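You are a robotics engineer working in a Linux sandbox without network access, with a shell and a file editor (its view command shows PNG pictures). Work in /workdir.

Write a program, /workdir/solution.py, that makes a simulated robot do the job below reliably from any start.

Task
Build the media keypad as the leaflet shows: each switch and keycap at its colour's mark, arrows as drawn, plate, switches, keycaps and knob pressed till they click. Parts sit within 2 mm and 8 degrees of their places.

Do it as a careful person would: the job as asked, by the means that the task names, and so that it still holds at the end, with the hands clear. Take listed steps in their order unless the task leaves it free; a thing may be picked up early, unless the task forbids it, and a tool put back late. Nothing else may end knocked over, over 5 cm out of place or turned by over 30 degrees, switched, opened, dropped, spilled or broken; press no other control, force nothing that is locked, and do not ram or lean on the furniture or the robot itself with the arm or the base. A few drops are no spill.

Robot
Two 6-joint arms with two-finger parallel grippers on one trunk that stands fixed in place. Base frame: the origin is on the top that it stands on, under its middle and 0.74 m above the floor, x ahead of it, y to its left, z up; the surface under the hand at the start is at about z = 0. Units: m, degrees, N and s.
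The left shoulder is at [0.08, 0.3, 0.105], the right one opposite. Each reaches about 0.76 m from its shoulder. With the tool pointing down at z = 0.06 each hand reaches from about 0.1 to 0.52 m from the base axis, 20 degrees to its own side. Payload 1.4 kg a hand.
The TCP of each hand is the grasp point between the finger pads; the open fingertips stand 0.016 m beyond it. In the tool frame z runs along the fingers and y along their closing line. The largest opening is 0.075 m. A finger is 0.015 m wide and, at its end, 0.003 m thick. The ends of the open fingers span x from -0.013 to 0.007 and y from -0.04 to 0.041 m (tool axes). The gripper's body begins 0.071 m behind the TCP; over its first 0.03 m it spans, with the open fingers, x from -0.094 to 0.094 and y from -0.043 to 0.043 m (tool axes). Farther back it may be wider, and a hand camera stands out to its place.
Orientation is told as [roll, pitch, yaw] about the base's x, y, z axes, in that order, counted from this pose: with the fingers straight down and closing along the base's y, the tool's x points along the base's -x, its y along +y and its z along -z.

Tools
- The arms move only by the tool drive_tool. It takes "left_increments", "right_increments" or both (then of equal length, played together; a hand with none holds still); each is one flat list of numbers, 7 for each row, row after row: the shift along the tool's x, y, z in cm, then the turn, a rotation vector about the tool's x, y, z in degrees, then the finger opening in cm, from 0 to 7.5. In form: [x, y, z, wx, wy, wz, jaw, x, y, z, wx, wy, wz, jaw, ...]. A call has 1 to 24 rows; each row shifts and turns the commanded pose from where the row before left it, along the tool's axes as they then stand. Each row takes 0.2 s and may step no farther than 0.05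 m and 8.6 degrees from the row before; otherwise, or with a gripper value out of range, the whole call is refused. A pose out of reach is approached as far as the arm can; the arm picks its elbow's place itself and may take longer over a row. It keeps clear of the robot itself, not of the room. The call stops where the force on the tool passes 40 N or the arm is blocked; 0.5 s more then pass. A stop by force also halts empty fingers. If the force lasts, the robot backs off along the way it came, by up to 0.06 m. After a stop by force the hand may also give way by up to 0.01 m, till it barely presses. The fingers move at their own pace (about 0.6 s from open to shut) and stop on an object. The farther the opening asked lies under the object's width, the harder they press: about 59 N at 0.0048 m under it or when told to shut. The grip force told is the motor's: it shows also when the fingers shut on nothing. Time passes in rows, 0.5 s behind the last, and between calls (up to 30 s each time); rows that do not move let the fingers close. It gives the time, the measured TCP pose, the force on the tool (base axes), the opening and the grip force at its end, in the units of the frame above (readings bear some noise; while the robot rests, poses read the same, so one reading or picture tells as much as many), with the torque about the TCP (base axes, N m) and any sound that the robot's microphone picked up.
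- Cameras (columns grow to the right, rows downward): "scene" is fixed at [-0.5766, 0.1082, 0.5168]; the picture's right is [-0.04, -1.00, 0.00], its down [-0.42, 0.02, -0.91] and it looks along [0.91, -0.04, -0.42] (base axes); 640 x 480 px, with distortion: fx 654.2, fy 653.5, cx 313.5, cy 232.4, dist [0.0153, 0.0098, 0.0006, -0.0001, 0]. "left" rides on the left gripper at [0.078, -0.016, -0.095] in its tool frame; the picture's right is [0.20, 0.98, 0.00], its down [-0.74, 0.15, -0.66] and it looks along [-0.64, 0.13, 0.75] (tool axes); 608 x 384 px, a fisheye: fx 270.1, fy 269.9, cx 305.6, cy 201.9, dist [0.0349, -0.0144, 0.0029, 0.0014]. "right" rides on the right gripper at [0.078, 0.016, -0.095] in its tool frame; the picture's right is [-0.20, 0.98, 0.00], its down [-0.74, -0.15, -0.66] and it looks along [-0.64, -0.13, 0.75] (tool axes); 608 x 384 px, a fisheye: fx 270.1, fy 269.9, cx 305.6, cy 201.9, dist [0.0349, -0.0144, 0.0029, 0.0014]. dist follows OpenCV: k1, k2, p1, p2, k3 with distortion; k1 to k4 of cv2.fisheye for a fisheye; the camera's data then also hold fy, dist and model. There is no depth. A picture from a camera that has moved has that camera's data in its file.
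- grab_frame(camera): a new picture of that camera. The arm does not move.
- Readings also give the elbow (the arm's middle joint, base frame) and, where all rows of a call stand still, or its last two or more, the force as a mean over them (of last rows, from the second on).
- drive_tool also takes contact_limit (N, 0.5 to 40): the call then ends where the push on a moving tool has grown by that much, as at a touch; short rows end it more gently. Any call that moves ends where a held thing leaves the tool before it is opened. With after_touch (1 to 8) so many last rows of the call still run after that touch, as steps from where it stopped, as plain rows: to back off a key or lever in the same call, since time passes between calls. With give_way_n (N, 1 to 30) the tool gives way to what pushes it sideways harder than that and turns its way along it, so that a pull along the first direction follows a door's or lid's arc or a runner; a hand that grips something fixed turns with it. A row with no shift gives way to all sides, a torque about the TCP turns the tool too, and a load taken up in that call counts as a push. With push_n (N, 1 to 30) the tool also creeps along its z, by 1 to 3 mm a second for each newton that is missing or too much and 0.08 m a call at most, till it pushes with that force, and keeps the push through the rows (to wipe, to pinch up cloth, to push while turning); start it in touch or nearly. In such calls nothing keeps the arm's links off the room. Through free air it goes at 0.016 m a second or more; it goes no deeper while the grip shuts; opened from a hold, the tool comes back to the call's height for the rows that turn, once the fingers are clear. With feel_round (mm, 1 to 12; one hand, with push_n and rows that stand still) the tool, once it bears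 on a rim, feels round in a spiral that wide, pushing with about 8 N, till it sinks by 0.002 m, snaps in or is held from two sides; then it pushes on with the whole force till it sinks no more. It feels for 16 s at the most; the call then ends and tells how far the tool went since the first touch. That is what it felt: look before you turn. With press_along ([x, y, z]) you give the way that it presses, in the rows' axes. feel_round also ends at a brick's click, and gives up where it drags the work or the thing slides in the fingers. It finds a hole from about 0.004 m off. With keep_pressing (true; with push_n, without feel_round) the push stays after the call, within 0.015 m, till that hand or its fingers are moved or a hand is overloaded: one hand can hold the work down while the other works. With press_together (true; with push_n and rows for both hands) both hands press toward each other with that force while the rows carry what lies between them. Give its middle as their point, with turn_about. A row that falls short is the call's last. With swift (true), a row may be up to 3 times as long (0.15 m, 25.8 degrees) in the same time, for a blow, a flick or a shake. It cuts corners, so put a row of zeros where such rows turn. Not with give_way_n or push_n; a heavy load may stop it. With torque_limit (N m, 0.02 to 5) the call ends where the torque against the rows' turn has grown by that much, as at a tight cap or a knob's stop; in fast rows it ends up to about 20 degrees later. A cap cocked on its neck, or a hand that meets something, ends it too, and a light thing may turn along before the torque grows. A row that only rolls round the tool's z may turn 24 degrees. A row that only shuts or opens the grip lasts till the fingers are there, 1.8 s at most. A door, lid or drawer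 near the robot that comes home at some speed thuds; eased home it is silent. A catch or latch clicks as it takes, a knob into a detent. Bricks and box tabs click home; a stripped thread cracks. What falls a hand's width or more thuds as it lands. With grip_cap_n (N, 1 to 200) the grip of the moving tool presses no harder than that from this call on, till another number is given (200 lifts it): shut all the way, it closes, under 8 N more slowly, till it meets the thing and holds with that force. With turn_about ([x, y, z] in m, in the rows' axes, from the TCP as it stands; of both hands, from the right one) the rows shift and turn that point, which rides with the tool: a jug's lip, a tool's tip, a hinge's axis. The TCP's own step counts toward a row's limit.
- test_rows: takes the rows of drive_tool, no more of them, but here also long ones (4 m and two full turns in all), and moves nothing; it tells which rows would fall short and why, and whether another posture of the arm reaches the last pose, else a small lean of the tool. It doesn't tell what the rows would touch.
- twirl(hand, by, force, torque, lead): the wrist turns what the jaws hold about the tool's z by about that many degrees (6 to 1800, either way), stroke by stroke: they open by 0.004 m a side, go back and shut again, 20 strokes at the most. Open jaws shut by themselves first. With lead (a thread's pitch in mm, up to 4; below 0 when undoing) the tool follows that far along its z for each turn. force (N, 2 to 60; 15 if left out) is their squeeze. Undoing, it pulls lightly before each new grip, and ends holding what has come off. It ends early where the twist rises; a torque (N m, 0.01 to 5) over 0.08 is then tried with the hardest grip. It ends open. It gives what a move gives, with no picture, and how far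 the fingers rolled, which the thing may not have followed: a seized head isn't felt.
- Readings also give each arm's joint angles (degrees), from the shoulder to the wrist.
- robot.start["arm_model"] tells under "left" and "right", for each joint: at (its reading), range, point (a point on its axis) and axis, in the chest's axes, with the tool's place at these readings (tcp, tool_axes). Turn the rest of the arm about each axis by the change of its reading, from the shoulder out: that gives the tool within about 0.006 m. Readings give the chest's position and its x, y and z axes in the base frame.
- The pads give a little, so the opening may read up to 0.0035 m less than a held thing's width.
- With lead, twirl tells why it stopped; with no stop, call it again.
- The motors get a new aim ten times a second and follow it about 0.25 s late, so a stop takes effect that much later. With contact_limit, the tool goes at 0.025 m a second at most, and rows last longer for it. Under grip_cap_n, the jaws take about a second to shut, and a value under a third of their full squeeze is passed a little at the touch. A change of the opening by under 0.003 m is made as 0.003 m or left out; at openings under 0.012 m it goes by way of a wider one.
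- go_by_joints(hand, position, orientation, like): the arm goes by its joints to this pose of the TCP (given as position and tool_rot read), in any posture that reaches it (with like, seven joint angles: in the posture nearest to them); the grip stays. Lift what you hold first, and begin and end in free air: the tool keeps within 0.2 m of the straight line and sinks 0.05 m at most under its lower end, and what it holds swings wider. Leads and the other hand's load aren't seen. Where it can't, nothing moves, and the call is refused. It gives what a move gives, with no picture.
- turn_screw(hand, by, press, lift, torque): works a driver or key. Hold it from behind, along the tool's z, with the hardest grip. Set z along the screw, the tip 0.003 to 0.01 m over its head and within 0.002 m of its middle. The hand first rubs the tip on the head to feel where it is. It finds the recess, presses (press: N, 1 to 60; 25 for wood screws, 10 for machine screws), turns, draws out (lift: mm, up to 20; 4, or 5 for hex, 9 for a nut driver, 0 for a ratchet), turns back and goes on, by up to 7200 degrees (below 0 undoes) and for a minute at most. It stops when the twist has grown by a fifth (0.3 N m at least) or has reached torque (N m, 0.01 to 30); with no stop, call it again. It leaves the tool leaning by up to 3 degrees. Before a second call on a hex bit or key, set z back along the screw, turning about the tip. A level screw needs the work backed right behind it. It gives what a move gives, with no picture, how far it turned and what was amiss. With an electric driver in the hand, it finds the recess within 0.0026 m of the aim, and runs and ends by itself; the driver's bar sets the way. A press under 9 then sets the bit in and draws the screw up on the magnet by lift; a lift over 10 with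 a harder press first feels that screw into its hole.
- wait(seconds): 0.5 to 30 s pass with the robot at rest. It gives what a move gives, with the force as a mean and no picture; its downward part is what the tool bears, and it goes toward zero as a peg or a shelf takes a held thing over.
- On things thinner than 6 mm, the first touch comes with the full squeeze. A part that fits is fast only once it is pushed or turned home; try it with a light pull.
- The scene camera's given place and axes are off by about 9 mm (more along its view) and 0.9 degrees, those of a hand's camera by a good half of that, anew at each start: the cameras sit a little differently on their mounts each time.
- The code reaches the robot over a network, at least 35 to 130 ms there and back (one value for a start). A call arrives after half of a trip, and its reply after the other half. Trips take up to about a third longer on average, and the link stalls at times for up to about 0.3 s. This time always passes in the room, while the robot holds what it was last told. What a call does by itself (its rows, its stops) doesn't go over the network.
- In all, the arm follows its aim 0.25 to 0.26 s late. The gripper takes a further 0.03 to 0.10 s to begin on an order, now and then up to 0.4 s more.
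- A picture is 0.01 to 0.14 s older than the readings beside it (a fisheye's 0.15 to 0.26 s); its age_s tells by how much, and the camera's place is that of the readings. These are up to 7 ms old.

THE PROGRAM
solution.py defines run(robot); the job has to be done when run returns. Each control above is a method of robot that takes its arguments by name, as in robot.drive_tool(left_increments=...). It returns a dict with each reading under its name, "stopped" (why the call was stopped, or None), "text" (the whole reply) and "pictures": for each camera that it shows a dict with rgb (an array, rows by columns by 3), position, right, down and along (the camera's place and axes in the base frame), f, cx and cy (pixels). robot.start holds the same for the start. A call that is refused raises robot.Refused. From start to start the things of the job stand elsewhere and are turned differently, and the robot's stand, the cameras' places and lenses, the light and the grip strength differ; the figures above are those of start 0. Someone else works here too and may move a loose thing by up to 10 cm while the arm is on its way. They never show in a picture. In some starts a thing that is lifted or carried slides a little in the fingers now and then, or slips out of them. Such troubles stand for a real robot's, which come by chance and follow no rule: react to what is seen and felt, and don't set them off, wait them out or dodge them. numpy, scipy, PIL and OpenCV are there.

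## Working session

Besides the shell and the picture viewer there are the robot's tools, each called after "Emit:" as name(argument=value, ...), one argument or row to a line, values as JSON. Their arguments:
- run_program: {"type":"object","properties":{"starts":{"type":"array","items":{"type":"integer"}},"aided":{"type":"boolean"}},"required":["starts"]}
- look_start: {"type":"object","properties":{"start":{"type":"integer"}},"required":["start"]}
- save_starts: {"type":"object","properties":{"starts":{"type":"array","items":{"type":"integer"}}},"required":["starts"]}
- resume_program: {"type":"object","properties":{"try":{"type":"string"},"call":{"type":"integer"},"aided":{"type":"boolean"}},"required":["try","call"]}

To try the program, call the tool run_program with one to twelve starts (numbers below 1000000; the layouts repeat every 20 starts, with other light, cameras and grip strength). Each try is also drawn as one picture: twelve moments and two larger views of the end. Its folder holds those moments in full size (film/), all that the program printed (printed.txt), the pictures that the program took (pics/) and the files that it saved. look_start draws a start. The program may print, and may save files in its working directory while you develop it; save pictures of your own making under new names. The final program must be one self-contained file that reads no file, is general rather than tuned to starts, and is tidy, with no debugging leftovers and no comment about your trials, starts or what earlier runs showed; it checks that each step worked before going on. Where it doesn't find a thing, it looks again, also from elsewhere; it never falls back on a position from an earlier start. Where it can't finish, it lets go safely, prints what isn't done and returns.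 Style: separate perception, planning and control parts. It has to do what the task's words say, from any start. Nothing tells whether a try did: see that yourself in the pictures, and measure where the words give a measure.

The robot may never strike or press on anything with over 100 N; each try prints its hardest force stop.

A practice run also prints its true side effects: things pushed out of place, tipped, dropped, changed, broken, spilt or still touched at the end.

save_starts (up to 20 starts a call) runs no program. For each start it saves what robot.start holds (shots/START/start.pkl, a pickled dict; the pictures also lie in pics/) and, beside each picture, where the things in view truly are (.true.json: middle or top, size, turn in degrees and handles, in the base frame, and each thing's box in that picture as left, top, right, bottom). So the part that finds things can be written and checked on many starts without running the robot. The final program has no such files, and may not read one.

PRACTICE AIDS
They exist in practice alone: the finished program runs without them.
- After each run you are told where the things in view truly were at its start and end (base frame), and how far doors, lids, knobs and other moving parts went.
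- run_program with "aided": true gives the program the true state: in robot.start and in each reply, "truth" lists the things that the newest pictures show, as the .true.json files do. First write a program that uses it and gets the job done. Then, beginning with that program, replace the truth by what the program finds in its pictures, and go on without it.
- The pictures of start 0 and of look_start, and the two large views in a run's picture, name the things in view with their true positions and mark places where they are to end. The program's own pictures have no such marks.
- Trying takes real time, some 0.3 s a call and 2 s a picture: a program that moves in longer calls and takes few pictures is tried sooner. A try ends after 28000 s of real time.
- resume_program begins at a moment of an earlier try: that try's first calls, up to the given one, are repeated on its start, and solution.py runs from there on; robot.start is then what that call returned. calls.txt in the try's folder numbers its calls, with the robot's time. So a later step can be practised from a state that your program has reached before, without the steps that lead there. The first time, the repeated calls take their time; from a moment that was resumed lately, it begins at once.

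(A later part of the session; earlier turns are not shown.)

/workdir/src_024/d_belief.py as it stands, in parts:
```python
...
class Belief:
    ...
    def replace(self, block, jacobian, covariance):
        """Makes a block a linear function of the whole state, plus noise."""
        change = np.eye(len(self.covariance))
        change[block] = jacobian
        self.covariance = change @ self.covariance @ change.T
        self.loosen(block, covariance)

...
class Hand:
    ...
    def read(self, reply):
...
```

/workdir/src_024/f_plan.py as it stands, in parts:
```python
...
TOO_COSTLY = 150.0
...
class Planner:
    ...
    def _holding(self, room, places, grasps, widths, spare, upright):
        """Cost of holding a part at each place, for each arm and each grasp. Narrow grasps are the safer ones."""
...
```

```bash
cd /workdir; cat src/f_plan.py
```

```text
# ======================================================================================
# Planning
# ======================================================================================

HOVER = 40.0
STOPOVER = 18.0     # the cost of setting a part down and taking it anew
TOO_COSTLY = 150.0


def rise(tools):
    """The way up for a tool that keeps its pads in their planes."""
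    closing = tools[..., :3, 1]
    return unit(Z - closing * closing[..., 2:])


def raised(tools, height):
    tools = tools.copy()
    tools[..., :3, 3] += height * rise(tools)
    return tools


def widened(image, radius):
    size = 2 * round(radius / Ground.CELL) + 1
    return cv2.dilate(image, cv2.getStructuringElement(cv2.MORPH_ELLIPSE, (size, size)))


class Room:
    """What a plan has to keep clear of: the table, the known parts, clutter and the leaflet."""

    CLUTTER = 18

    def __init__(self, ground, leaflet, parts, berth):
        self.ground, self.leaflet, self.berth = ground, leaflet, berth
        self.tops = np.zeros(ground.SHAPE, np.float32)
        solids = [apply(part.pose, solid.vertices) for part in parts for solid in part.solids]
        for points in sorted(solids, key=lambda points: points[:, 2].max()):
            cv2.fillConvexPoly(self.tops, cv2.convexHull(np.int32(ground.cells(points)[::-1]).T), points[:, 2].max())
        heights = np.maximum(self.tops, self.CLUTTER * np.float32(ground.labels == Ground.CLUTTER))
        self.near, self.wide = widened(heights, 4), widened(heights, 12)

    def crowding(self, tools, opening, load, moving):
        """Cost of each tool pose. A hand on its way needs more room than one that is placed, its body more than its tips."""
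        probes = hand_probes(opening)
        points, body = apply(tools, np.vstack([probes, load])), np.flatnonzero(probes[:, 2] < -40)
        cells = self.ground.cells(points)

        def sunk(tops, among=slice(None)):
            return (tops[cells] - points[..., 2])[..., among].max(-1)

        intrusion = self.leaflet.intrusion(points).max(-1)
        cost = 0.5 * (intrusion + 25).clip(0) + 60 * ramp(intrusion, -3, 15) + 100 * ramp(sunk(self.tops), 0, 2)
        if moving:
            return cost + (sunk(self.wide) + 22).clip(0)
        cost += 5 * ramp(sunk(self.near), 0, 4) + 1.5 * ramp(sunk(self.wide), 0, 8)
        return cost + 20 * ramp(sunk(self.near, body), 0, 4)

    def is_clear(self, places, part, margin):
        """Whether a part would have the table to itself at each of these places."""
        heights = self.wide if margin > 4 else self.near
        return heights[self.ground.cells(apply(places, part.contour()))].max(1, initial=0) == 0

    def cost(self, arm, joints, opening, moving=False, load=np.zeros((0, 3))):
        """Cost of each posture, from the joints' limits, the robot itself and the room."""
        margin = arm.chain.margin(joints)
        costs = np.where(margin > 1, (10 - margin).clip(0) ** 2 / 20, np.inf)
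        able = margin > 1
        centres, radii = hand_balls(opening, arm.chain.sign)
        centres, radii = np.vstack([centres, load]), np.r_[radii, np.zeros(len(load))]
        clearance = arm.chain.clearance(joints[able], centres, radii, self.berth)
        crowding = self.crowding(arm.tools_at(joints[able]), opening, load, moving)
        stretched = (75 - joints[able, 2]).clip(0) / 14
        costs[able] += (20 - clearance).clip(0) ** 2 / 18 + crowding + (not moving) * stretched ** 2
        return costs


@dataclass
class Leg:
    """One carry: the arm, the tool's pose on the part, and where the part goes."""

    arm: Hand
    grasp: np.ndarray
    width: float
    place: np.ndarray
    seat: np.ndarray    # the part's pose in the keypad; none where it is only set down on the way

    def has_slid(self, part):
        """Whether the held part sits so differently by now that the carry has to be planned anew."""
        return max(gap(inverse(self.grasp), part.frame)) > 5.5


class Planner:
    """Chooses routes, points of view and grasps, and shuns those that have failed."""

    def __init__(self, arms, sight):
        self.arms, self.sight = arms, sight
        self.failures = []
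        self.random = np.random.default_rng(1)

    def room(self, without=None, berth=0):
        lying = [part for part in self.sight.known() if part is not without and not part.holder]
        return Room(self.sight.ground, self.sight.leaflet, lying, berth)

    def _load(self, arm):
        held = self.sight.held_by(arm)
        return apply(held.frame, held.contour()) if held else np.zeros((0, 3))

    def crowding(self, arm):
        """How much too near to things the hand is for setting out."""
        return self.room().crowding(arm.pose, arm.opening, self._load(arm), True)

    def shun(self, arm, tool):
        self.failures.append((arm, tool))

    def forgive(self):
        self.failures = []

    def _shunning(self, arm, tools):
        counts = np.zeros(len(tools))
        for failed, tool in self.failures:
            alike = (tools[:, :3, :3] * tool[:3, :3]).sum((1, 2)) > 1 + 2 * np.cos(20 * DEG)
            counts += (failed is arm) * alike * (np.linalg.norm(tools[:, :3, 3] - tool[:3, 3], axis=1) < 25)
        return counts * (5 + 2 * counts)

    def _bent(self, room, arm, start, goal):
        """The straight way between two postures, bent as far as needed but never swung outward, with its worst cost."""
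        load, usual, best = self._load(arm), np.array([10, 10, 12, 10, 10, 20]), np.zeros((2, 6))
        low, high = arm.chain.LOW + 1.5, arm.chain.HIGH - 1.5
        low[0] = min(start[0], goal[0]) - 2
        shares = (1 - np.cos(np.linspace(0, np.pi, 25)))[:, None] / 2
        straight = start + shares * (goal - start)
        bows = np.sin(np.pi * shares).clip(0) ** 0.7 * np.c_[np.ones(25), 1 - 2 * shares]
        ends = room.cost(arm, straight[[0, -1]], arm.opening, True, load).clip(0, 500)
        excused = (ends * ramp(np.c_[shares, 1 - shares], 0.2, 0)).max(1)
        for scale in (1, 1, 0.5, 1.5, 0.7, 0.3) * 3:
            steps = scale * self.random.standard_normal((40, 2, 6)) * self.random.uniform(0, 1.4, (40, 2, 1))
            bends = np.vstack([[best, 0.7 * best], best + steps]).clip(-3, 3)
            paths = np.clip(straight + bows @ (bends * usual), low, high)
            costs = room.cost(arm, paths.reshape(-1, 6), arm.opening, True, load).reshape(len(paths), -1)
            excess = (costs - excused).clip(0, 500)
            choice = ((excess + excess ** 2 / 4).sum(1) + 4 * (bends ** 2).sum((1, 2))).argmin()
            best = bends[choice]
            if excess[choice].max() < 4:
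                break
        return paths[choice, 2::2], excess[choice].max()

    def route(self, arm, goal, berth):
        """Joint angles on the way to a goal. Where the direct way is barred, the hand is drawn in on the way."""
        room, start, options = self.room(berth=berth), arm.joints, []
        first, last = (np.r_[joints[0], Chain.PARKED[1:5], joints[5]] for joints in (start, goal))
        for stations in ((start, goal), (start, first, goal), (start, last, goal), (start, first, last, goal)):
            paths, costs = zip(*(self._bent(room, arm, *ends) for ends in zip(stations, stations[1:])))
            options.append((max(costs) + len(stations), np.vstack(paths)))
            if max(costs) < 6:
                break
        note('route', arm.side, goal, 'costs', np.array([option[0] for option in options]))
        return min(options, key=lambda option: option[0])[1]

    def outlook(self, arm, joints, wander):
        """A posture for a survey near the given one, drawn in as far as it takes to stay well off the leaflet."""
        shares = np.linspace(0, 1, 6)
        joints = joints + wander * self.random.uniform((0, -4, 0, -8, -10, -18), (10, 0, 4, 0, 10, 18))
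        postures = joints + shares[:, None] * np.minimum(joints[1] + 20, 30) * np.array([0, -1, 0.9, 0.1, 0, 0])
        nearness = self.sight.leaflet.intrusion(apply(arm.tools_at(postures), hand_probes(75))).max(1) + 80
        return postures[(self.room().cost(arm, postures, 75, True) + 0.2 * nearness.clip(0) + 3 * shares).argmin()]

    def _viewing(self, room, arm, tools, points):
        """Cost of looking at some points from each tool pose."""
        costs = room.cost(arm, arm.joints_for(tools), arm.opening, True, self._load(arm))
        return costs + 15 * (1 - self.sight.visible(arm, tools, points)) + (tilt(-tools) / 20) ** 2

    def best_view(self, arm, tools, part):
        """The tool pose among these that is easiest to reach and shows the most of a part."""
        return tools[self._viewing(self.room(), arm, np.array(tools), apply(part.pose, part.contour())).argmin()]

    def handiest(self, tools, active):
        """The arm and the tool pose among these that are best for pressing down with shut fingers."""
        room, tools = self.room(), np.array(tools)
        costs = np.array([room.cost(arm, arm.joints_for(tools), 0) + self._shunning(arm, tools)
                          + (tilt(-tools) / 10) ** 2 + 3 * (arm is not active) for arm in self.arms])
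        arm, tool = np.unravel_index(costs.argmin(), costs.shape)
        return self.arms[arm], tools[tool]

    def lead(self, part, visited):
        """The most promising point at which to look for a part, given those looked at already, or None."""
        sight, tone = self.sight, part.design.tone
        tones, area = (COLOURS, 90) if tone == "white" else ([tone], 7000 if part.large else 300)
        blobs = [blob for blob in sight.sightings if blob.tone in tones
                 and abs(np.log(blob.area / area)) < 1.9 and not sight.leaflet.hides(blob.eye, blob.ray)]
        points = np.array([blob.at(10) for blob in blobs]).reshape(-1, 3)
        near = 70 if part.large else 25
        backing = (np.linalg.norm(points[:, None] - points, axis=-1) < near).sum(1).clip(0, 4)
        shadows = 3 * (tone == "black" and not part.large)
        leads = [(blob.distance / 200 + abs(np.log(blob.area / area)) + shadows - count / 2, point)
                 for blob, point, count in zip(blobs, points, backing)]
        if part.last_seen is not None:
            around = ring(85, 10, *part.last_seen[:2], 5)
            leads += [(1.5, np.r_[part.last_seen[:2], 10]), *((4, point) for point in around[sight.outside(around) < 30])]
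        visits = [sum(np.linalg.norm(point - before) < near for before in visited) for _, point in leads]
        leads = [(cost + sight.outside(point) / 100 + 3 * count, point)
                 for (cost, point), count in zip(leads, visits) if sight.leaflet.intrusion(point) < 0]
        cost, point = min(leads, key=lambda lead: lead[0], default=(np.inf, None))
        return point if cost < 6.5 else None

    def viewpoint(self, point, large, active):
        """An arm and a tool pose from which a part at a point would show well, or None."""
        distance, radius = (235, 85) if large else (170, 25)
        around = np.vstack([point, *(ring(size, point[2], *point[:2], 8) for size in (radius / 2, radius))])
        axes = np.array([turn(Z, yaw) @ pose(rotation=POINTING_DOWN) @ turn(Y, pitch) @ turn(X, lean)
                         for yaw in range(0, 360, 30) for pitch in (-20, 0, 20, 40) for lean in (-25, 0, 25)])
        gazes = unit(np.array([(-0.34, 0, 0.94), (-0.5, 0, 0.87), (-0.35, 0.45, 0.82), (-0.35, -0.45, 0.82)]))
        slant = np.arccos(-gazes @ axes[:, 2, :3].T).ravel() / DEG
        room, options = self.room(), []
        for arm, other in zip(self.arms, self.arms[::-1]):
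            tools = np.vstack([pose(point) @ axes @ pose(-arm.seat[:3, 3] - distance * gaze) for gaze in gazes])
            costs = self._viewing(room, arm, tools, around) + self._shunning(arm, tools) + ((slant - 20) / 15) ** 2
            costs += 2 * (arm is not active) + 25 * bool(self.sight.held_by(other))
            options.append((costs.min(), arm, tools[costs.argmin()]))
        cost, arm, tool = min(options, key=lambda option: option[0])
        note('viewpoint', point, arm.side, cost)
        return (arm, tool) if cost < TOO_COSTLY / 3 else None

    def _holding(self, room, places, grasps, widths, spare, upright):
        """Cost of holding a part at each place, for each arm and each grasp. Narrow grasps are the safer ones."""
        tools = np.array(places)[:, None] @ grasps
        lean = tilt(-tools)
        able = lean < 55
        costs = np.full((len(places), len(self.arms), len(grasps)), np.inf)
        for index, arm in enumerate(self.arms):
            there, above = (room.cost(arm, arm.joints_for(raised(tools[able], height)), min(widths) + spare)
                            for height in (0, HOVER))
            costs[:, index][able] = (np.maximum(there, above) + self._shunning(arm, tools[able])
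                                     + upright * (lean[able] / 15) ** 2)
        return (costs + widths - min(widths)).reshape(len(places), -1)

    def _stopovers(self, room, part, rests):
        """Poses on bare table at which a part may be set down."""
        spots = self.sight.bare_spots(room, 24, 60 if part.large else 25)
        places = np.array([shift(*spot) @ turn(Z, yaw) @ rest
                           for spot in spots for yaw in range(0, 360, 30) for rest in rests]).reshape(-1, 4, 4)
        return places[room.is_clear(places, part, 12)]

    def riddance(self, part):
        """The carry that sets a held part down as it is, or None."""
        room, arm, grasp = self.room(), part.holder, inverse(part.frame)
        lying = pose(rotation=part.pose[:3, :3])
        places = self._stopovers(room, part, [shift(z=-apply(lying, part.points)[:, 2].min()) @ lying])
        costs = room.cost(arm, arm.joints_for(places @ grasp), arm.opening + 10) + self._shunning(arm, places @ grasp)
        costs += np.linalg.norm(places[:, :3, 3] - part.pose[:3, 3], axis=1) / 100
        return Leg(arm, grasp, arm.opening + 2, places[costs.argmin()], None) if (costs < TOO_COSTLY).any() else None

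    def leg(self, part, keypad):
        """The first carry of the cheapest way to bring a part to its seat, or None."""
        design, room = part.design, self.room(without=part)
        grasps, widths = map(list, zip(*design.grasps()))
        if part.holder:
            grasps, widths = grasps + [inverse(part.frame)], widths + [max(widths[0], part.holder.opening + 1)]
        grasps = np.array(grasps)
        if part.holder:
            start = np.full((len(self.arms), len(grasps)), np.inf)
            start[self.arms.index(part.holder), -1] = 0
        else:
            start = self._holding(room, [part.pose], grasps, widths, 14, 0.5)
        seats = [self.sight.seat(part) @ turn(Z, yaw) for yaw in design.turns]
        places = [keypad.pose @ seat for seat in seats]
        by_corners = np.tile(np.array(widths) > widths[0] + 3, len(self.arms))
        to_go = seated = self._holding(room, places, grasps, widths, 8, 1.3) + TOO_COSTLY * by_corners
        there, resting = seated[:0], design.resting()
        for rests, worth in ((resting[:1], STOPOVER), ([] if part.large else resting[1:], 2.5 * STOPOVER)):
            stops = self._stopovers(room, part, rests) if rests and (start.ravel() + to_go).min() > worth else []
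            if len(stops):
                places, seats = places + list(stops), seats + [None] * len(stops)
                there = np.vstack([there, self._holding(room, stops, grasps, widths, 14, 0.5)])
                for _ in range(2):
                    to_go = np.vstack([seated, there + STOPOVER + (there + to_go.min(0)).min(1, keepdims=True)])
        totals = start.ravel() + to_go
        place, choice = np.unravel_index(totals.argmin(), totals.shape)
        arm, grasp = divmod(choice, len(grasps))
        note('leg', part.name, self.arms[arm].side, 'cost', totals.min(), start.ravel()[choice], 'tilt', tilt(-grasps[grasp]), 'to', places[place][:3, 3], 'SEAT' if seats[place] is not None else 'STOPOVER')
        if totals.min() < TOO_COSTLY:
            return Leg(self.arms[arm], grasps[grasp], widths[grasp], places[place], seats[place])
        return None
```

```bash
cd /workdir; python - <<'E'
p='src/f_plan.py'
s=open(p).read()
old="        to_go = seated = self._holding(room, places, grasps, widths, 8, 1.3) + TOO_COSTLY * by_corners\n"
new="        upright = 1.3 if part.large else 6\n        to_go = seated = self._holding(room, places, grasps, widths, 8, upright) + TOO_COSTLY * by_corners\n"
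assert old in s
open(p,'w').write(s.replace(old,new))
E
cd dev; python build.py; cd ..; cat src/h_control.py src/i_job.py
```

```text
# ======================================================================================
# Control
# ======================================================================================


class Arm(Hand):
    """Moves one arm. Goals are true poses; the aim is what the joints were last told."""

    STIFFNESS = np.array([80, 80, 80, 10, 10, 10]) * 1000 * DEG ** 2
    STICTION = np.array([0.1, 0.15, 0.2, 0.03, 0.06, 0.05])
    PULSE_GAIN = np.array([0.5, 0.6, 0.6, 0.45, 0.45, 0.45])
    FINE = (1, 3, 4, 5)     # the shoulder and the wrist, which suffice for the last millimetres

    def __init__(self, robot, belief, side):
        super().__init__(belief, side, robot.start)
        self.robot = robot
        self._aim_at(self.joints)
        self.jaws = 75.0
        self.reply = robot.start
        self.clicks = 0
        self.adrift = True

    @property
    def force(self):
        return np.array(self.reply[self.side + "_contact_force"])

    @property
    def lag(self):
        """By how much friction holds each joint back; the shoulder's grows with its load."""
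        reach = np.hypot(*(self.chain.tool(self.joints)[:2, 3] - self.chain.foot[:2]))
        return np.array([0.17, max(0.25, 0.0015 * reach), 0.42, 0.28, 0.24, 0.3])

    def _call(self, control, **arguments):
        """Tells whether the robot did all that it was asked to."""
        try:
            self._take(control(**arguments))
            if not self.reply["stopped"] and "out of reach" not in self.reply["text"]:
                return True
        except self.robot.Refused:
            pass
        self._aim_at(self.joints)
        self.adrift = True
        return False

    def _take(self, reply):
        self.reply = reply
        self.read(reply)
        note_reply(self, reply)
        heard = " ".join(line for line in reply["text"].lower().splitlines() if line.startswith("heard"))
        self.clicks += heard.count("snap") + heard.count("click")

    def _row(self, tool):
        """The next row toward a pose. The robot takes rows to two decimals, so the rest is carried on."""
        step = inverse(self.command) @ tool
        row = np.r_[step[:3, 3] / 10, spin_vector(step[:3, :3]) / DEG, self.jaws / 10].round(2)
        self.command = self.command @ pose(row[:3] * 10, spin(row[3:6] * DEG))
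        return row

    def _aim_at(self, joints):
        self.aim, self.command = joints, self.chain.tool(joints)

    def drive(self, aims, step=40.0):
        """Leads the aim through sets of joint angles, with a row or more for each. Tells whether all rows ran."""
        rows = []
        for aim in np.clip(aims, self.chain.LOW, self.chain.HIGH):
            way = self.chain.tool(np.linspace(self.aim, aim, 21))
            distance, angle = np.max([gap(*pair) for pair in zip(way, way[1:])], axis=0) * 20
            count = int(max(distance / step, angle / 7.5)) + 1
            rows += [self._row(tool) for tool in self.chain.tool(np.linspace(self.aim, aim, count + 1)[1:])]
            self.aim = aim
        for first in range(0, len(rows), 24):
            increments = {self.side + "_increments": np.ravel(rows[first:first + 24]).tolist()}
            if not self._call(self.robot.drive_tool, **increments):
                return False
        return True

    def run(self, path):
        """Leads the joints through a path of readings, each aim ahead by what friction holds back."""
        lead, lag, here, aims = self.aim - self.joints, self.lag, self.joints, []
        for joints in path:
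            way = joints - here
            lead = lead + np.clip(np.abs(way) / 0.3, 0, 1) * (lag * np.sign(way) - lead)
            aims.append(joints + lead)
            here = joints
        return self.drive(aims)

    def line(self, goal):
        """Moves straight to a true pose."""
        start = self.pose
        twist, (distance, angle) = twist_between(start, goal), gap(start, goal)
        shares = np.linspace(0, 1, int(max(distance / 8, angle / 2.5)) + 2)[1:]
        return self.run([self.joints_near(moved(start, twist * share), np.zeros(3)) for share in shares])

    def trim(self, goal, point, tolerances):
        """Brings a point of the tool to its place at a goal by short pulses, which move a stuck joint by little.

        It ends where the joints that hold still give way, since the hand then bears on something.
        """
        resting, elbow = (self.aim + self.joints) / 2, self.joints[2]
        for _ in range(8):
            miss = self.joints_near(goal, point, self.FINE) - self.joints
            off = np.abs(miss) > tolerances
            if not off.any() or elbow - self.joints[2] > 0.8:
                break
            pulse = np.sign(miss) * (self.lag + self.STICTION) + miss.clip(-0.6, 0.6) * (1 / self.PULSE_GAIN - 1)
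            resting = np.where(off, self.joints + miss, resting)
            if not self.drive([resting + off * pulse, resting, resting]):
                return False
        return True

    def sink(self, goal, point):
        """Lowers a point of the tool to its height at a goal by the shoulder alone, so that the wrist stays as it is."""
        way = self.joints_near(goal, point, self.FINE)[1] - self.joints[1]
        aims = np.tile(self.aim, (2, 1))
        aims[:, 1] = self.joints[1] + self.lag[1] + np.array([-0.1, way])
        return self.drive(aims, step=2.5)

    def push(self, point, force):
        """Presses with a point of the tool. Each joint is aimed ahead by what its share of the force bends it.

        Tells whether it could, since no aim may lie within the robot itself.
        """
        bend = self.chain.slopes(self.joints, point)[:3].T @ force / self.STIFFNESS
        aims = np.tile(self.joints + bend + self.lag * np.tanh(bend), (2, 1))
        return self.chain.clearance(aims, *hand_balls(self.opening, self.chain.sign)).min() > 4 and self.drive(aims, step=12)

    def relax(self):
        if self.adrift:
            self.align_aim(self.joints)
        self.drive([self.joints], step=20)

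    def align_aim(self, joints):
        """Tells the motors a pose outright, so that the aim is known again."""
        tool = self.chain.tool(np.clip(joints, self.chain.LOW, self.chain.HIGH))
        angles = Rotation.from_matrix(tool[:3, :3] @ POINTING_DOWN).as_euler("xyz", degrees=True).round()
        position = tool[:3, 3].round()
        aim = self.chain.joints(tool_pose(position, angles))
        goal = {"position": (position / 1000).tolist(), "orientation": angles.tolist(),
                "like": self.reply[self.side + "_joint angles"]}
        if self.chain.margin(aim) > 0 and self._call(self.robot.go_by_joints, hand=self.side, **goal):
            self._aim_at(aim)
            self.adrift = False

    def set_jaws(self, opening):
        self.jaws = float(np.clip(opening, 0, 75))
        self.drive([self.aim])

    def picture(self):
        self.drive([self.aim])
        reply = self.robot.grab_frame(camera=self.side)
        note_picture(self, reply)
        self.view = View(reply["pictures"][self.side])
        return self.view


# ======================================================================================
# The job
# ======================================================================================

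SURVEY = np.array([(0, 0, 95, 84, 90, -75), (20, 20, 75, 76, 90, 0), (40, 0, 95, 84, 90, 100),
                   (70, 0, 95, 84, 90, -40), Chain.PARKED], float)
BESIDE = [list(itertools.product((-60, 0, 60), (side * 50, side * 75))) for side in (-1, 1)]
SEARCH = np.vstack([np.zeros((2, 2)), ring(1, 0, sides=4)[:, :2], ring(1.8, 0, sides=6)[:, :2]])


class Hitch(Exception):
    """A step did not work, so the job looks again and tries another way."""


class Impasse(Exception):
    """A part cannot be mounted."""


class Job:
    def __init__(self, robot):
        belief = Belief()
        self.arms = [Arm(robot, belief, side) for side in ("left", "right")]
        self.parts = [Part(belief, design) for design in designs()]
        self.keypad = self.parts[0]
        self.sight = Sight(belief, self.arms, self.parts, robot.start["pictures"]["scene"])
        self.planner = Planner(self.arms, self.sight)
        self.active = self.arms[0]
        self.flaws = []

    # ---- moving

    def check(self, arm, arrived):
        """Makes sure that a move was made and that what was held still is."""
        held = self.sight.held_by(arm)
        if not arrived:
            arm.set_jaws(arm.jaws)
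        if held and arm.opening < 2:
            self.sight.lose(held)
            arm.line(raised(arm.pose, HOVER))
            self.look(arm, [held])
            raise Hitch(f"the {held.name} slipped out of the fingers")
        if not arrived:
            raise Hitch(f"the {arm.side} arm was stopped on its way")

    def line(self, arm, goal):
        self.check(arm, arm.line(goal))

    def go(self, arm, joints, jaws=None):
        """Takes an arm to a posture. Where the robot bars the way, its pole is given a wider berth."""
        crowding = self.planner.crowding(arm)
        if crowding > 4:
            arm.line(raised(arm.pose, min(crowding + 12, HOVER)))
        if arm.adrift:
            arm.align_aim(arm.joints)
        if jaws is not None and abs(jaws - arm.jaws) > 2:
            arm.set_jaws(jaws)
        for berth in (0, 30, 55):
            arrived = arm.run(self.planner.route(arm, joints, berth))
            if arrived or arm.reply["stopped"]:
                break
            arm.align_aim(arm.joints)
        self.check(arm, arrived)

    def park(self, arm):
        if np.abs(arm.joints - Chain.PARKED).max() > 5:
            self.go(arm, Chain.PARKED)

    def travel(self, arm, joints, jaws=None):
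        """Takes one arm to a posture, with the other out of its way, and readies it for fine moves."""
        if np.isnan(joints).any():
            raise Hitch("the place is out of reach")
        self.park(self.arms[1 - self.arms.index(arm)])
        self.active = arm
        self.go(arm, joints, jaws)
        arm.align_aim(arm.joints)

    # ---- looking

    def look(self, arm, wanted=()):
        view = arm.picture()
        self.sight.survey(arm, view, wanted)
        return view

    def look_round(self, wander=False):
        """Surveys the table with each empty hand."""
        for arm in self.arms:
            for joints in [] if self.sight.held_by(arm) else SURVEY:
                with contextlib.suppress(Hitch):
                    self.travel(arm, self.planner.outlook(arm, joints, wander), 75)
                    self.sight.overlook(arm, arm.picture())
            self.sight.leaflet.locate()

    def find(self, part):
        """Follows up sightings till a part is recognised; where they run out, the hands look round again."""
        visited, rounds = [], 0
        while part.frame is None:
            point = self.planner.lead(part, visited)
            if point is None or len(visited) > 8:
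                if rounds == 4:
                    raise Impasse(f"the {part.name} is not to be found")
                visited, rounds = [], rounds + 1
                part.lenience = 0.15 * rounds
                self.look_round(wander=True)
                continue
            visited.append(point)
            arm, tool = self.planner.viewpoint(point, part.large, self.active) or (None, None)
            if arm:
                self.planner.shun(arm, tool)
                with contextlib.suppress(Hitch):
                    self.travel(arm, arm.joints_for(tool))
                    self.look(arm)

    def expect(self, arm, part):
        """Looks at a part that the hand has come to, and makes sure that it is still where it was."""
        before = part.pose
        view = self.look(arm, [part])
        if part.frame is not None and not part.large:
            self.sight.confirm(arm, view, part)
        if part.frame is None or max(gap(before, part.pose)) > 15:
            raise Hitch(f"the {part.name} does not lie as it did")

    # ---- taking and setting down

    def pick(self, leg, part):
        arm = leg.arm

        def over(height):
            return raised(part.pose @ leg.grasp, height)

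        def approach(height):
            self.line(arm, over(height))
            before = part.pose
            if self.sight.follow(arm, arm.picture(), part) is False and height > 2:
                part.forget()
            if part.frame is None or gap(before, part.pose)[1] > 15:
                raise Hitch(f"the {part.name} does not lie as it did")

        self.travel(arm, arm.joints_for(over(HOVER)), leg.width + 14)
        self.expect(arm, part)
        approach(20 if part.large else apply(part.pose, part.points)[:, 2].max() - apply(over(0), TIP)[2] + 6)
        approach(1.5)
        self.check(arm, arm.trim(over(0), TIP, np.array([np.inf, 0.12, np.inf, 0.2, 0.3, 0.6])))
        if gap(over(0), arm.pose)[0] > 3:
            raise Hitch(f"the hand does not get down to the {part.name}")
        arm.set_jaws(0)
        note('GRIP', part.name, arm.opening, twist_between(over(0), arm.pose)[:3])
        if not -4.5 < arm.opening - leg.width < 1.5:
            arm.set_jaws(leg.width + 14)
            arm.line(raised(arm.pose, HOVER))
            part.forget()
            raise Hitch(f"the fingers did not close on the {part.name} as they should")
        part.grip(arm, leg.grasp)
        self.line(arm, raised(arm.pose, HOVER))
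        self.look(arm)
        note_held(leg, part)

    def let_go(self, arm, part, width):
        arm.relax()
        arm.set_jaws(width + 8)
        part.pass_to(None, spread((0.7, 0.7, 1.5), 1.5))
        arm.line(raised(arm.pose, HOVER))

    def set_down(self, leg, part):
        """Sets the held part on the table, to take it anew from another side or with the other hand."""
        arm = leg.arm

        def over(height):
            return shift(z=height) @ leg.place @ inverse(part.frame)

        self.travel(arm, arm.joints_for(over(HOVER)))
        self.look(arm)
        if not self.planner.room().is_clear(leg.place[None], part, 4)[0]:
            raise Hitch("something lies where the part was to be set down")
        if not leg.has_slid(part):
            self.line(arm, over(5))
            self.check(arm, arm.sink(over(-4), part.frame[:3, 3]))
            self.let_go(arm, part, leg.width)
            part.loosen((2, 2, 1), (2, 2, 5))
            self.look(arm, [part])

    # ---- mounting

    def sight_in(self, arm, part):
        """Measures the held part and the keypad from close by."""
        view = arm.picture()
        self.sight.follow(arm, view, part)
        if self.sight.follow(arm, view, self.keypad) is False and not part.large:
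            raise Hitch("the keypad does not lie as it did")

    def insert(self, leg, part):
        """Lowers the held part into its seat, searching round the aim where it is caught on the rim."""
        arm, design, keypad = leg.arm, part.design, self.keypad

        def over(height, offset=(0, 0)):
            if leg.has_slid(part):
                raise Hitch(f"the {part.name} has turned in the fingers")
            return keypad.pose @ leg.seat @ shift(*offset, height) @ inverse(part.frame)

        def sitting():
            return inverse(keypad.pose @ leg.seat) @ part.pose

        def has_sunk(highest):
            depth = max(design.sunk, highest - 1.3 - design.rim / 3)
            return sitting()[2, 3] < depth and np.hypot(*sitting()[:2, 3]) < 3 and tilt(sitting()) < 8

        def approach(height, offset=(0, 0)):
            for _ in range(3):
                self.line(arm, over(height, offset))
                self.sight_in(arm, part)
                if max(gap(shift(*offset, height), sitting())) < 2.2 + height / 15:
                    break

        for offsets in BESIDE if part.large else [[(0, 0)]]:
            tool = self.planner.best_view(arm, [over(HOVER, offset) for offset in offsets], keypad)
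            self.travel(arm, arm.joints_for(tool))
            self.expect(arm, keypad)
        approach(design.rim + 16)
        clicks, highest = arm.clicks, 0
        for count, offset in enumerate(SEARCH * (1.3 if part.large else 0.7)):
            approach(design.rim + 4, offset)
            tolerances = np.array([np.inf, np.inf, np.inf, 0.06, 0.08, 0.15 if part.large else 0.5])
            self.check(arm, arm.trim(over(design.rim, offset), part.frame[:3, 3], tolerances))
            if np.hypot(*sitting()[:2, 3] - offset) > 2.5:
                raise Hitch(f"the {arm.side} hand does not follow its aim")
            self.check(arm, arm.sink(over(-2), part.frame[:3, 3]))
            entered = sitting()[2, 3] < (design.rim + design.sunk) / 2 + 0.3
            note_try(self, leg, part, offset, entered)
            if entered or design.rim < 3 or count % 4 == 3:
                self.press(arm, part.frame[:3, 3], design.force)
                part.loosen((0.3, 0.05, 0.5), (0.2, 1, 0.2))
            keypad.loosen((0.3, 0.3, 0), (0, 0, 0.15))
            highest = max(highest, sitting()[2, 3])
            if arm.clicks == clicks and has_sunk(highest):
                self.sight_in(arm, part)
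            if arm.clicks > clicks or has_sunk(highest):
                self.let_go(arm, part, leg.width)
                return self.inspect(arm, part, arm.clicks > clicks)
        if design.reversible and part.tumbled:
            part.reverse()
        raise Hitch(f"the {part.name} does not go in")

    def press(self, arm, point, limit):
        """Pushes down with a point of the tool, harder and harder till something clicks."""
        clicks = arm.clicks
        for force in np.arange(6, max(limit, 6) + 1, 3.7):
            pushed = arm.push(point, -force * Z)
            note('  press', force, arm.force, arm.clicks - clicks)
            if not pushed or arm.clicks > clicks or np.linalg.norm(arm.force) > 34:
                break
        arm.relax()
        if arm.clicks == clicks:
            self.check(arm, True)

    def tamp(self, part):
        """Presses a part home with the shut fingertips, where it stands in its seat but has not clicked."""

        def over(height, axes):
            return shift(*apply(part.pose, part.design.crown) + height * Z) @ pose(rotation=axes[:3, :3]) @ shift(*-TIP)

        poses = [over(30, turn(Z, yaw) @ pose(rotation=POINTING_DOWN) @ turn(Y, pitch))
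                 for yaw in range(0, 360, 30) for pitch in (-30, -15, 0, 15)]
        arm, tool = self.planner.handiest(poses, self.active)
        self.planner.shun(arm, tool)
        self.travel(arm, arm.joints_for(tool), 0)
        self.look(arm, [part])
        if part.frame is None or not self.sight.is_seated(part, 2.5):
            raise Hitch(f"the {part.name} does not stand in its seat")
        self.line(arm, over(5, tool))
        self.sight.follow(arm, arm.picture(), self.keypad)
        clicks = arm.clicks
        part.tampings += 1
        self.check(arm, arm.trim(over(2, tool), TIP, np.array([np.inf, np.inf, np.inf, 0.15, 0.15, np.inf])))
        self.check(arm, arm.sink(over(-3, tool), TIP))
        self.press(arm, TIP, part.design.force + 4)
        arm.line(raised(arm.pose, HOVER))
        part.loosen(0.7, 1.5)
        self.inspect(arm, part, arm.clicks > clicks)

    def inspect(self, arm, part, clicked):
        """Looks how a part sits in its seat, and counts it as mounted once it has clicked.

        So is one that sits truly and yields no more to the fingertips, as its click may have gone unheard.
        """
        self.keypad.loosen((0.5, 0.5, 0), (0, 0, 0.3))
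        view = arm.picture()
        seen = self.sight.follow(arm, view, part)
        self.sight.follow(arm, view, self.keypad)
        note_seated(part, (seen, clicked), twist_between(np.eye(4), self.sight.sitting(part)[1]))
        if clicked or (seen and part.tampings >= 2 and self.sight.is_seated(part, 1.2)):
            if part.has_arrow and gap(np.eye(4), self.sight.sitting(part)[1])[1] > 45:
                self.flaws.append(f"the arrow of the {part.name} points the wrong way")
            self.sight.mount(part)
        elif seen is False:
            part.forget()

    def advance(self, part):
        """Takes the next step toward mounting a part."""
        self.find(self.keypad)
        self.find(part)
        if self.sight.is_seated(part, 3 if part.large else 2.2) and part.tampings < 2:
            return self.tamp(part) if part.design.force else self.sight.mount(part)
        leg = self.planner.leg(part, self.keypad) or (part.holder and self.planner.riddance(part))
        if not leg:
            self.planner.forgive()
            if not part.holder:
                part.forget()
            raise Hitch(f"there is no way to bring the {part.name} to its place")
        tool = (leg.place if part.holder else part.pose) @ leg.grasp
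        try:
            (self.pick if not part.holder else self.set_down if leg.seat is None else self.insert)(leg, part)
        except Hitch:
            self.planner.shun(leg.arm, tool)
            if leg.arm.adrift and not part.holder and part.frame is not None:
                part.forget()
            raise

    def mount(self, part):
        self.planner.forgive()
        for _ in range(30):
            try:
                self.advance(part)
            except Hitch as hitch:
                print(f"Trying again: {hitch}.")
                note('HITCH', hitch)
            if part in self.sight.mounted:
                return
        raise Impasse(f"the {part.name} could not be mounted")

    def build(self):
        for arm in self.arms:
            self.sight.overlook(arm, arm.view)
            arm.align_aim(arm.joints + (0, -2, -2, 4, 0, 0))
            arm.align_aim(arm.joints + (0, -2, 0, 2, 0, 0))
        self.sight.leaflet.locate()
        self.look_round()
        for part in self.parts[1:]:
            self.mount(part)

    def withdraw(self):
        """Sets down what a hand still holds and takes both hands clear."""
        self.planner.forgive()
        for arm, _ in itertools.product(self.arms, range(6)):
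            with contextlib.suppress(Hitch):
                held = self.sight.held_by(arm)
                leg = held and self.planner.riddance(held)
                if leg:
                    self.planner.shun(arm, leg.place @ leg.grasp)
                    self.set_down(leg, held)
                if not self.sight.held_by(arm):
                    self.park(arm)

    def report(self):
        undone = self.flaws + [f"the {part.name} is not mounted" for part in self.parts[1:] if part not in self.sight.mounted]
        print(f"Not finished: {'; '.join(undone)}." if undone else "The keypad is built.")


def run(robot):
    job = JOB[0] = Job(robot)
    try:
        job.build()
    except (Impasse, ValueError) as trouble:
        job.flaws.append(str(trouble))
    finally:
        job.withdraw()
        job.report()
```

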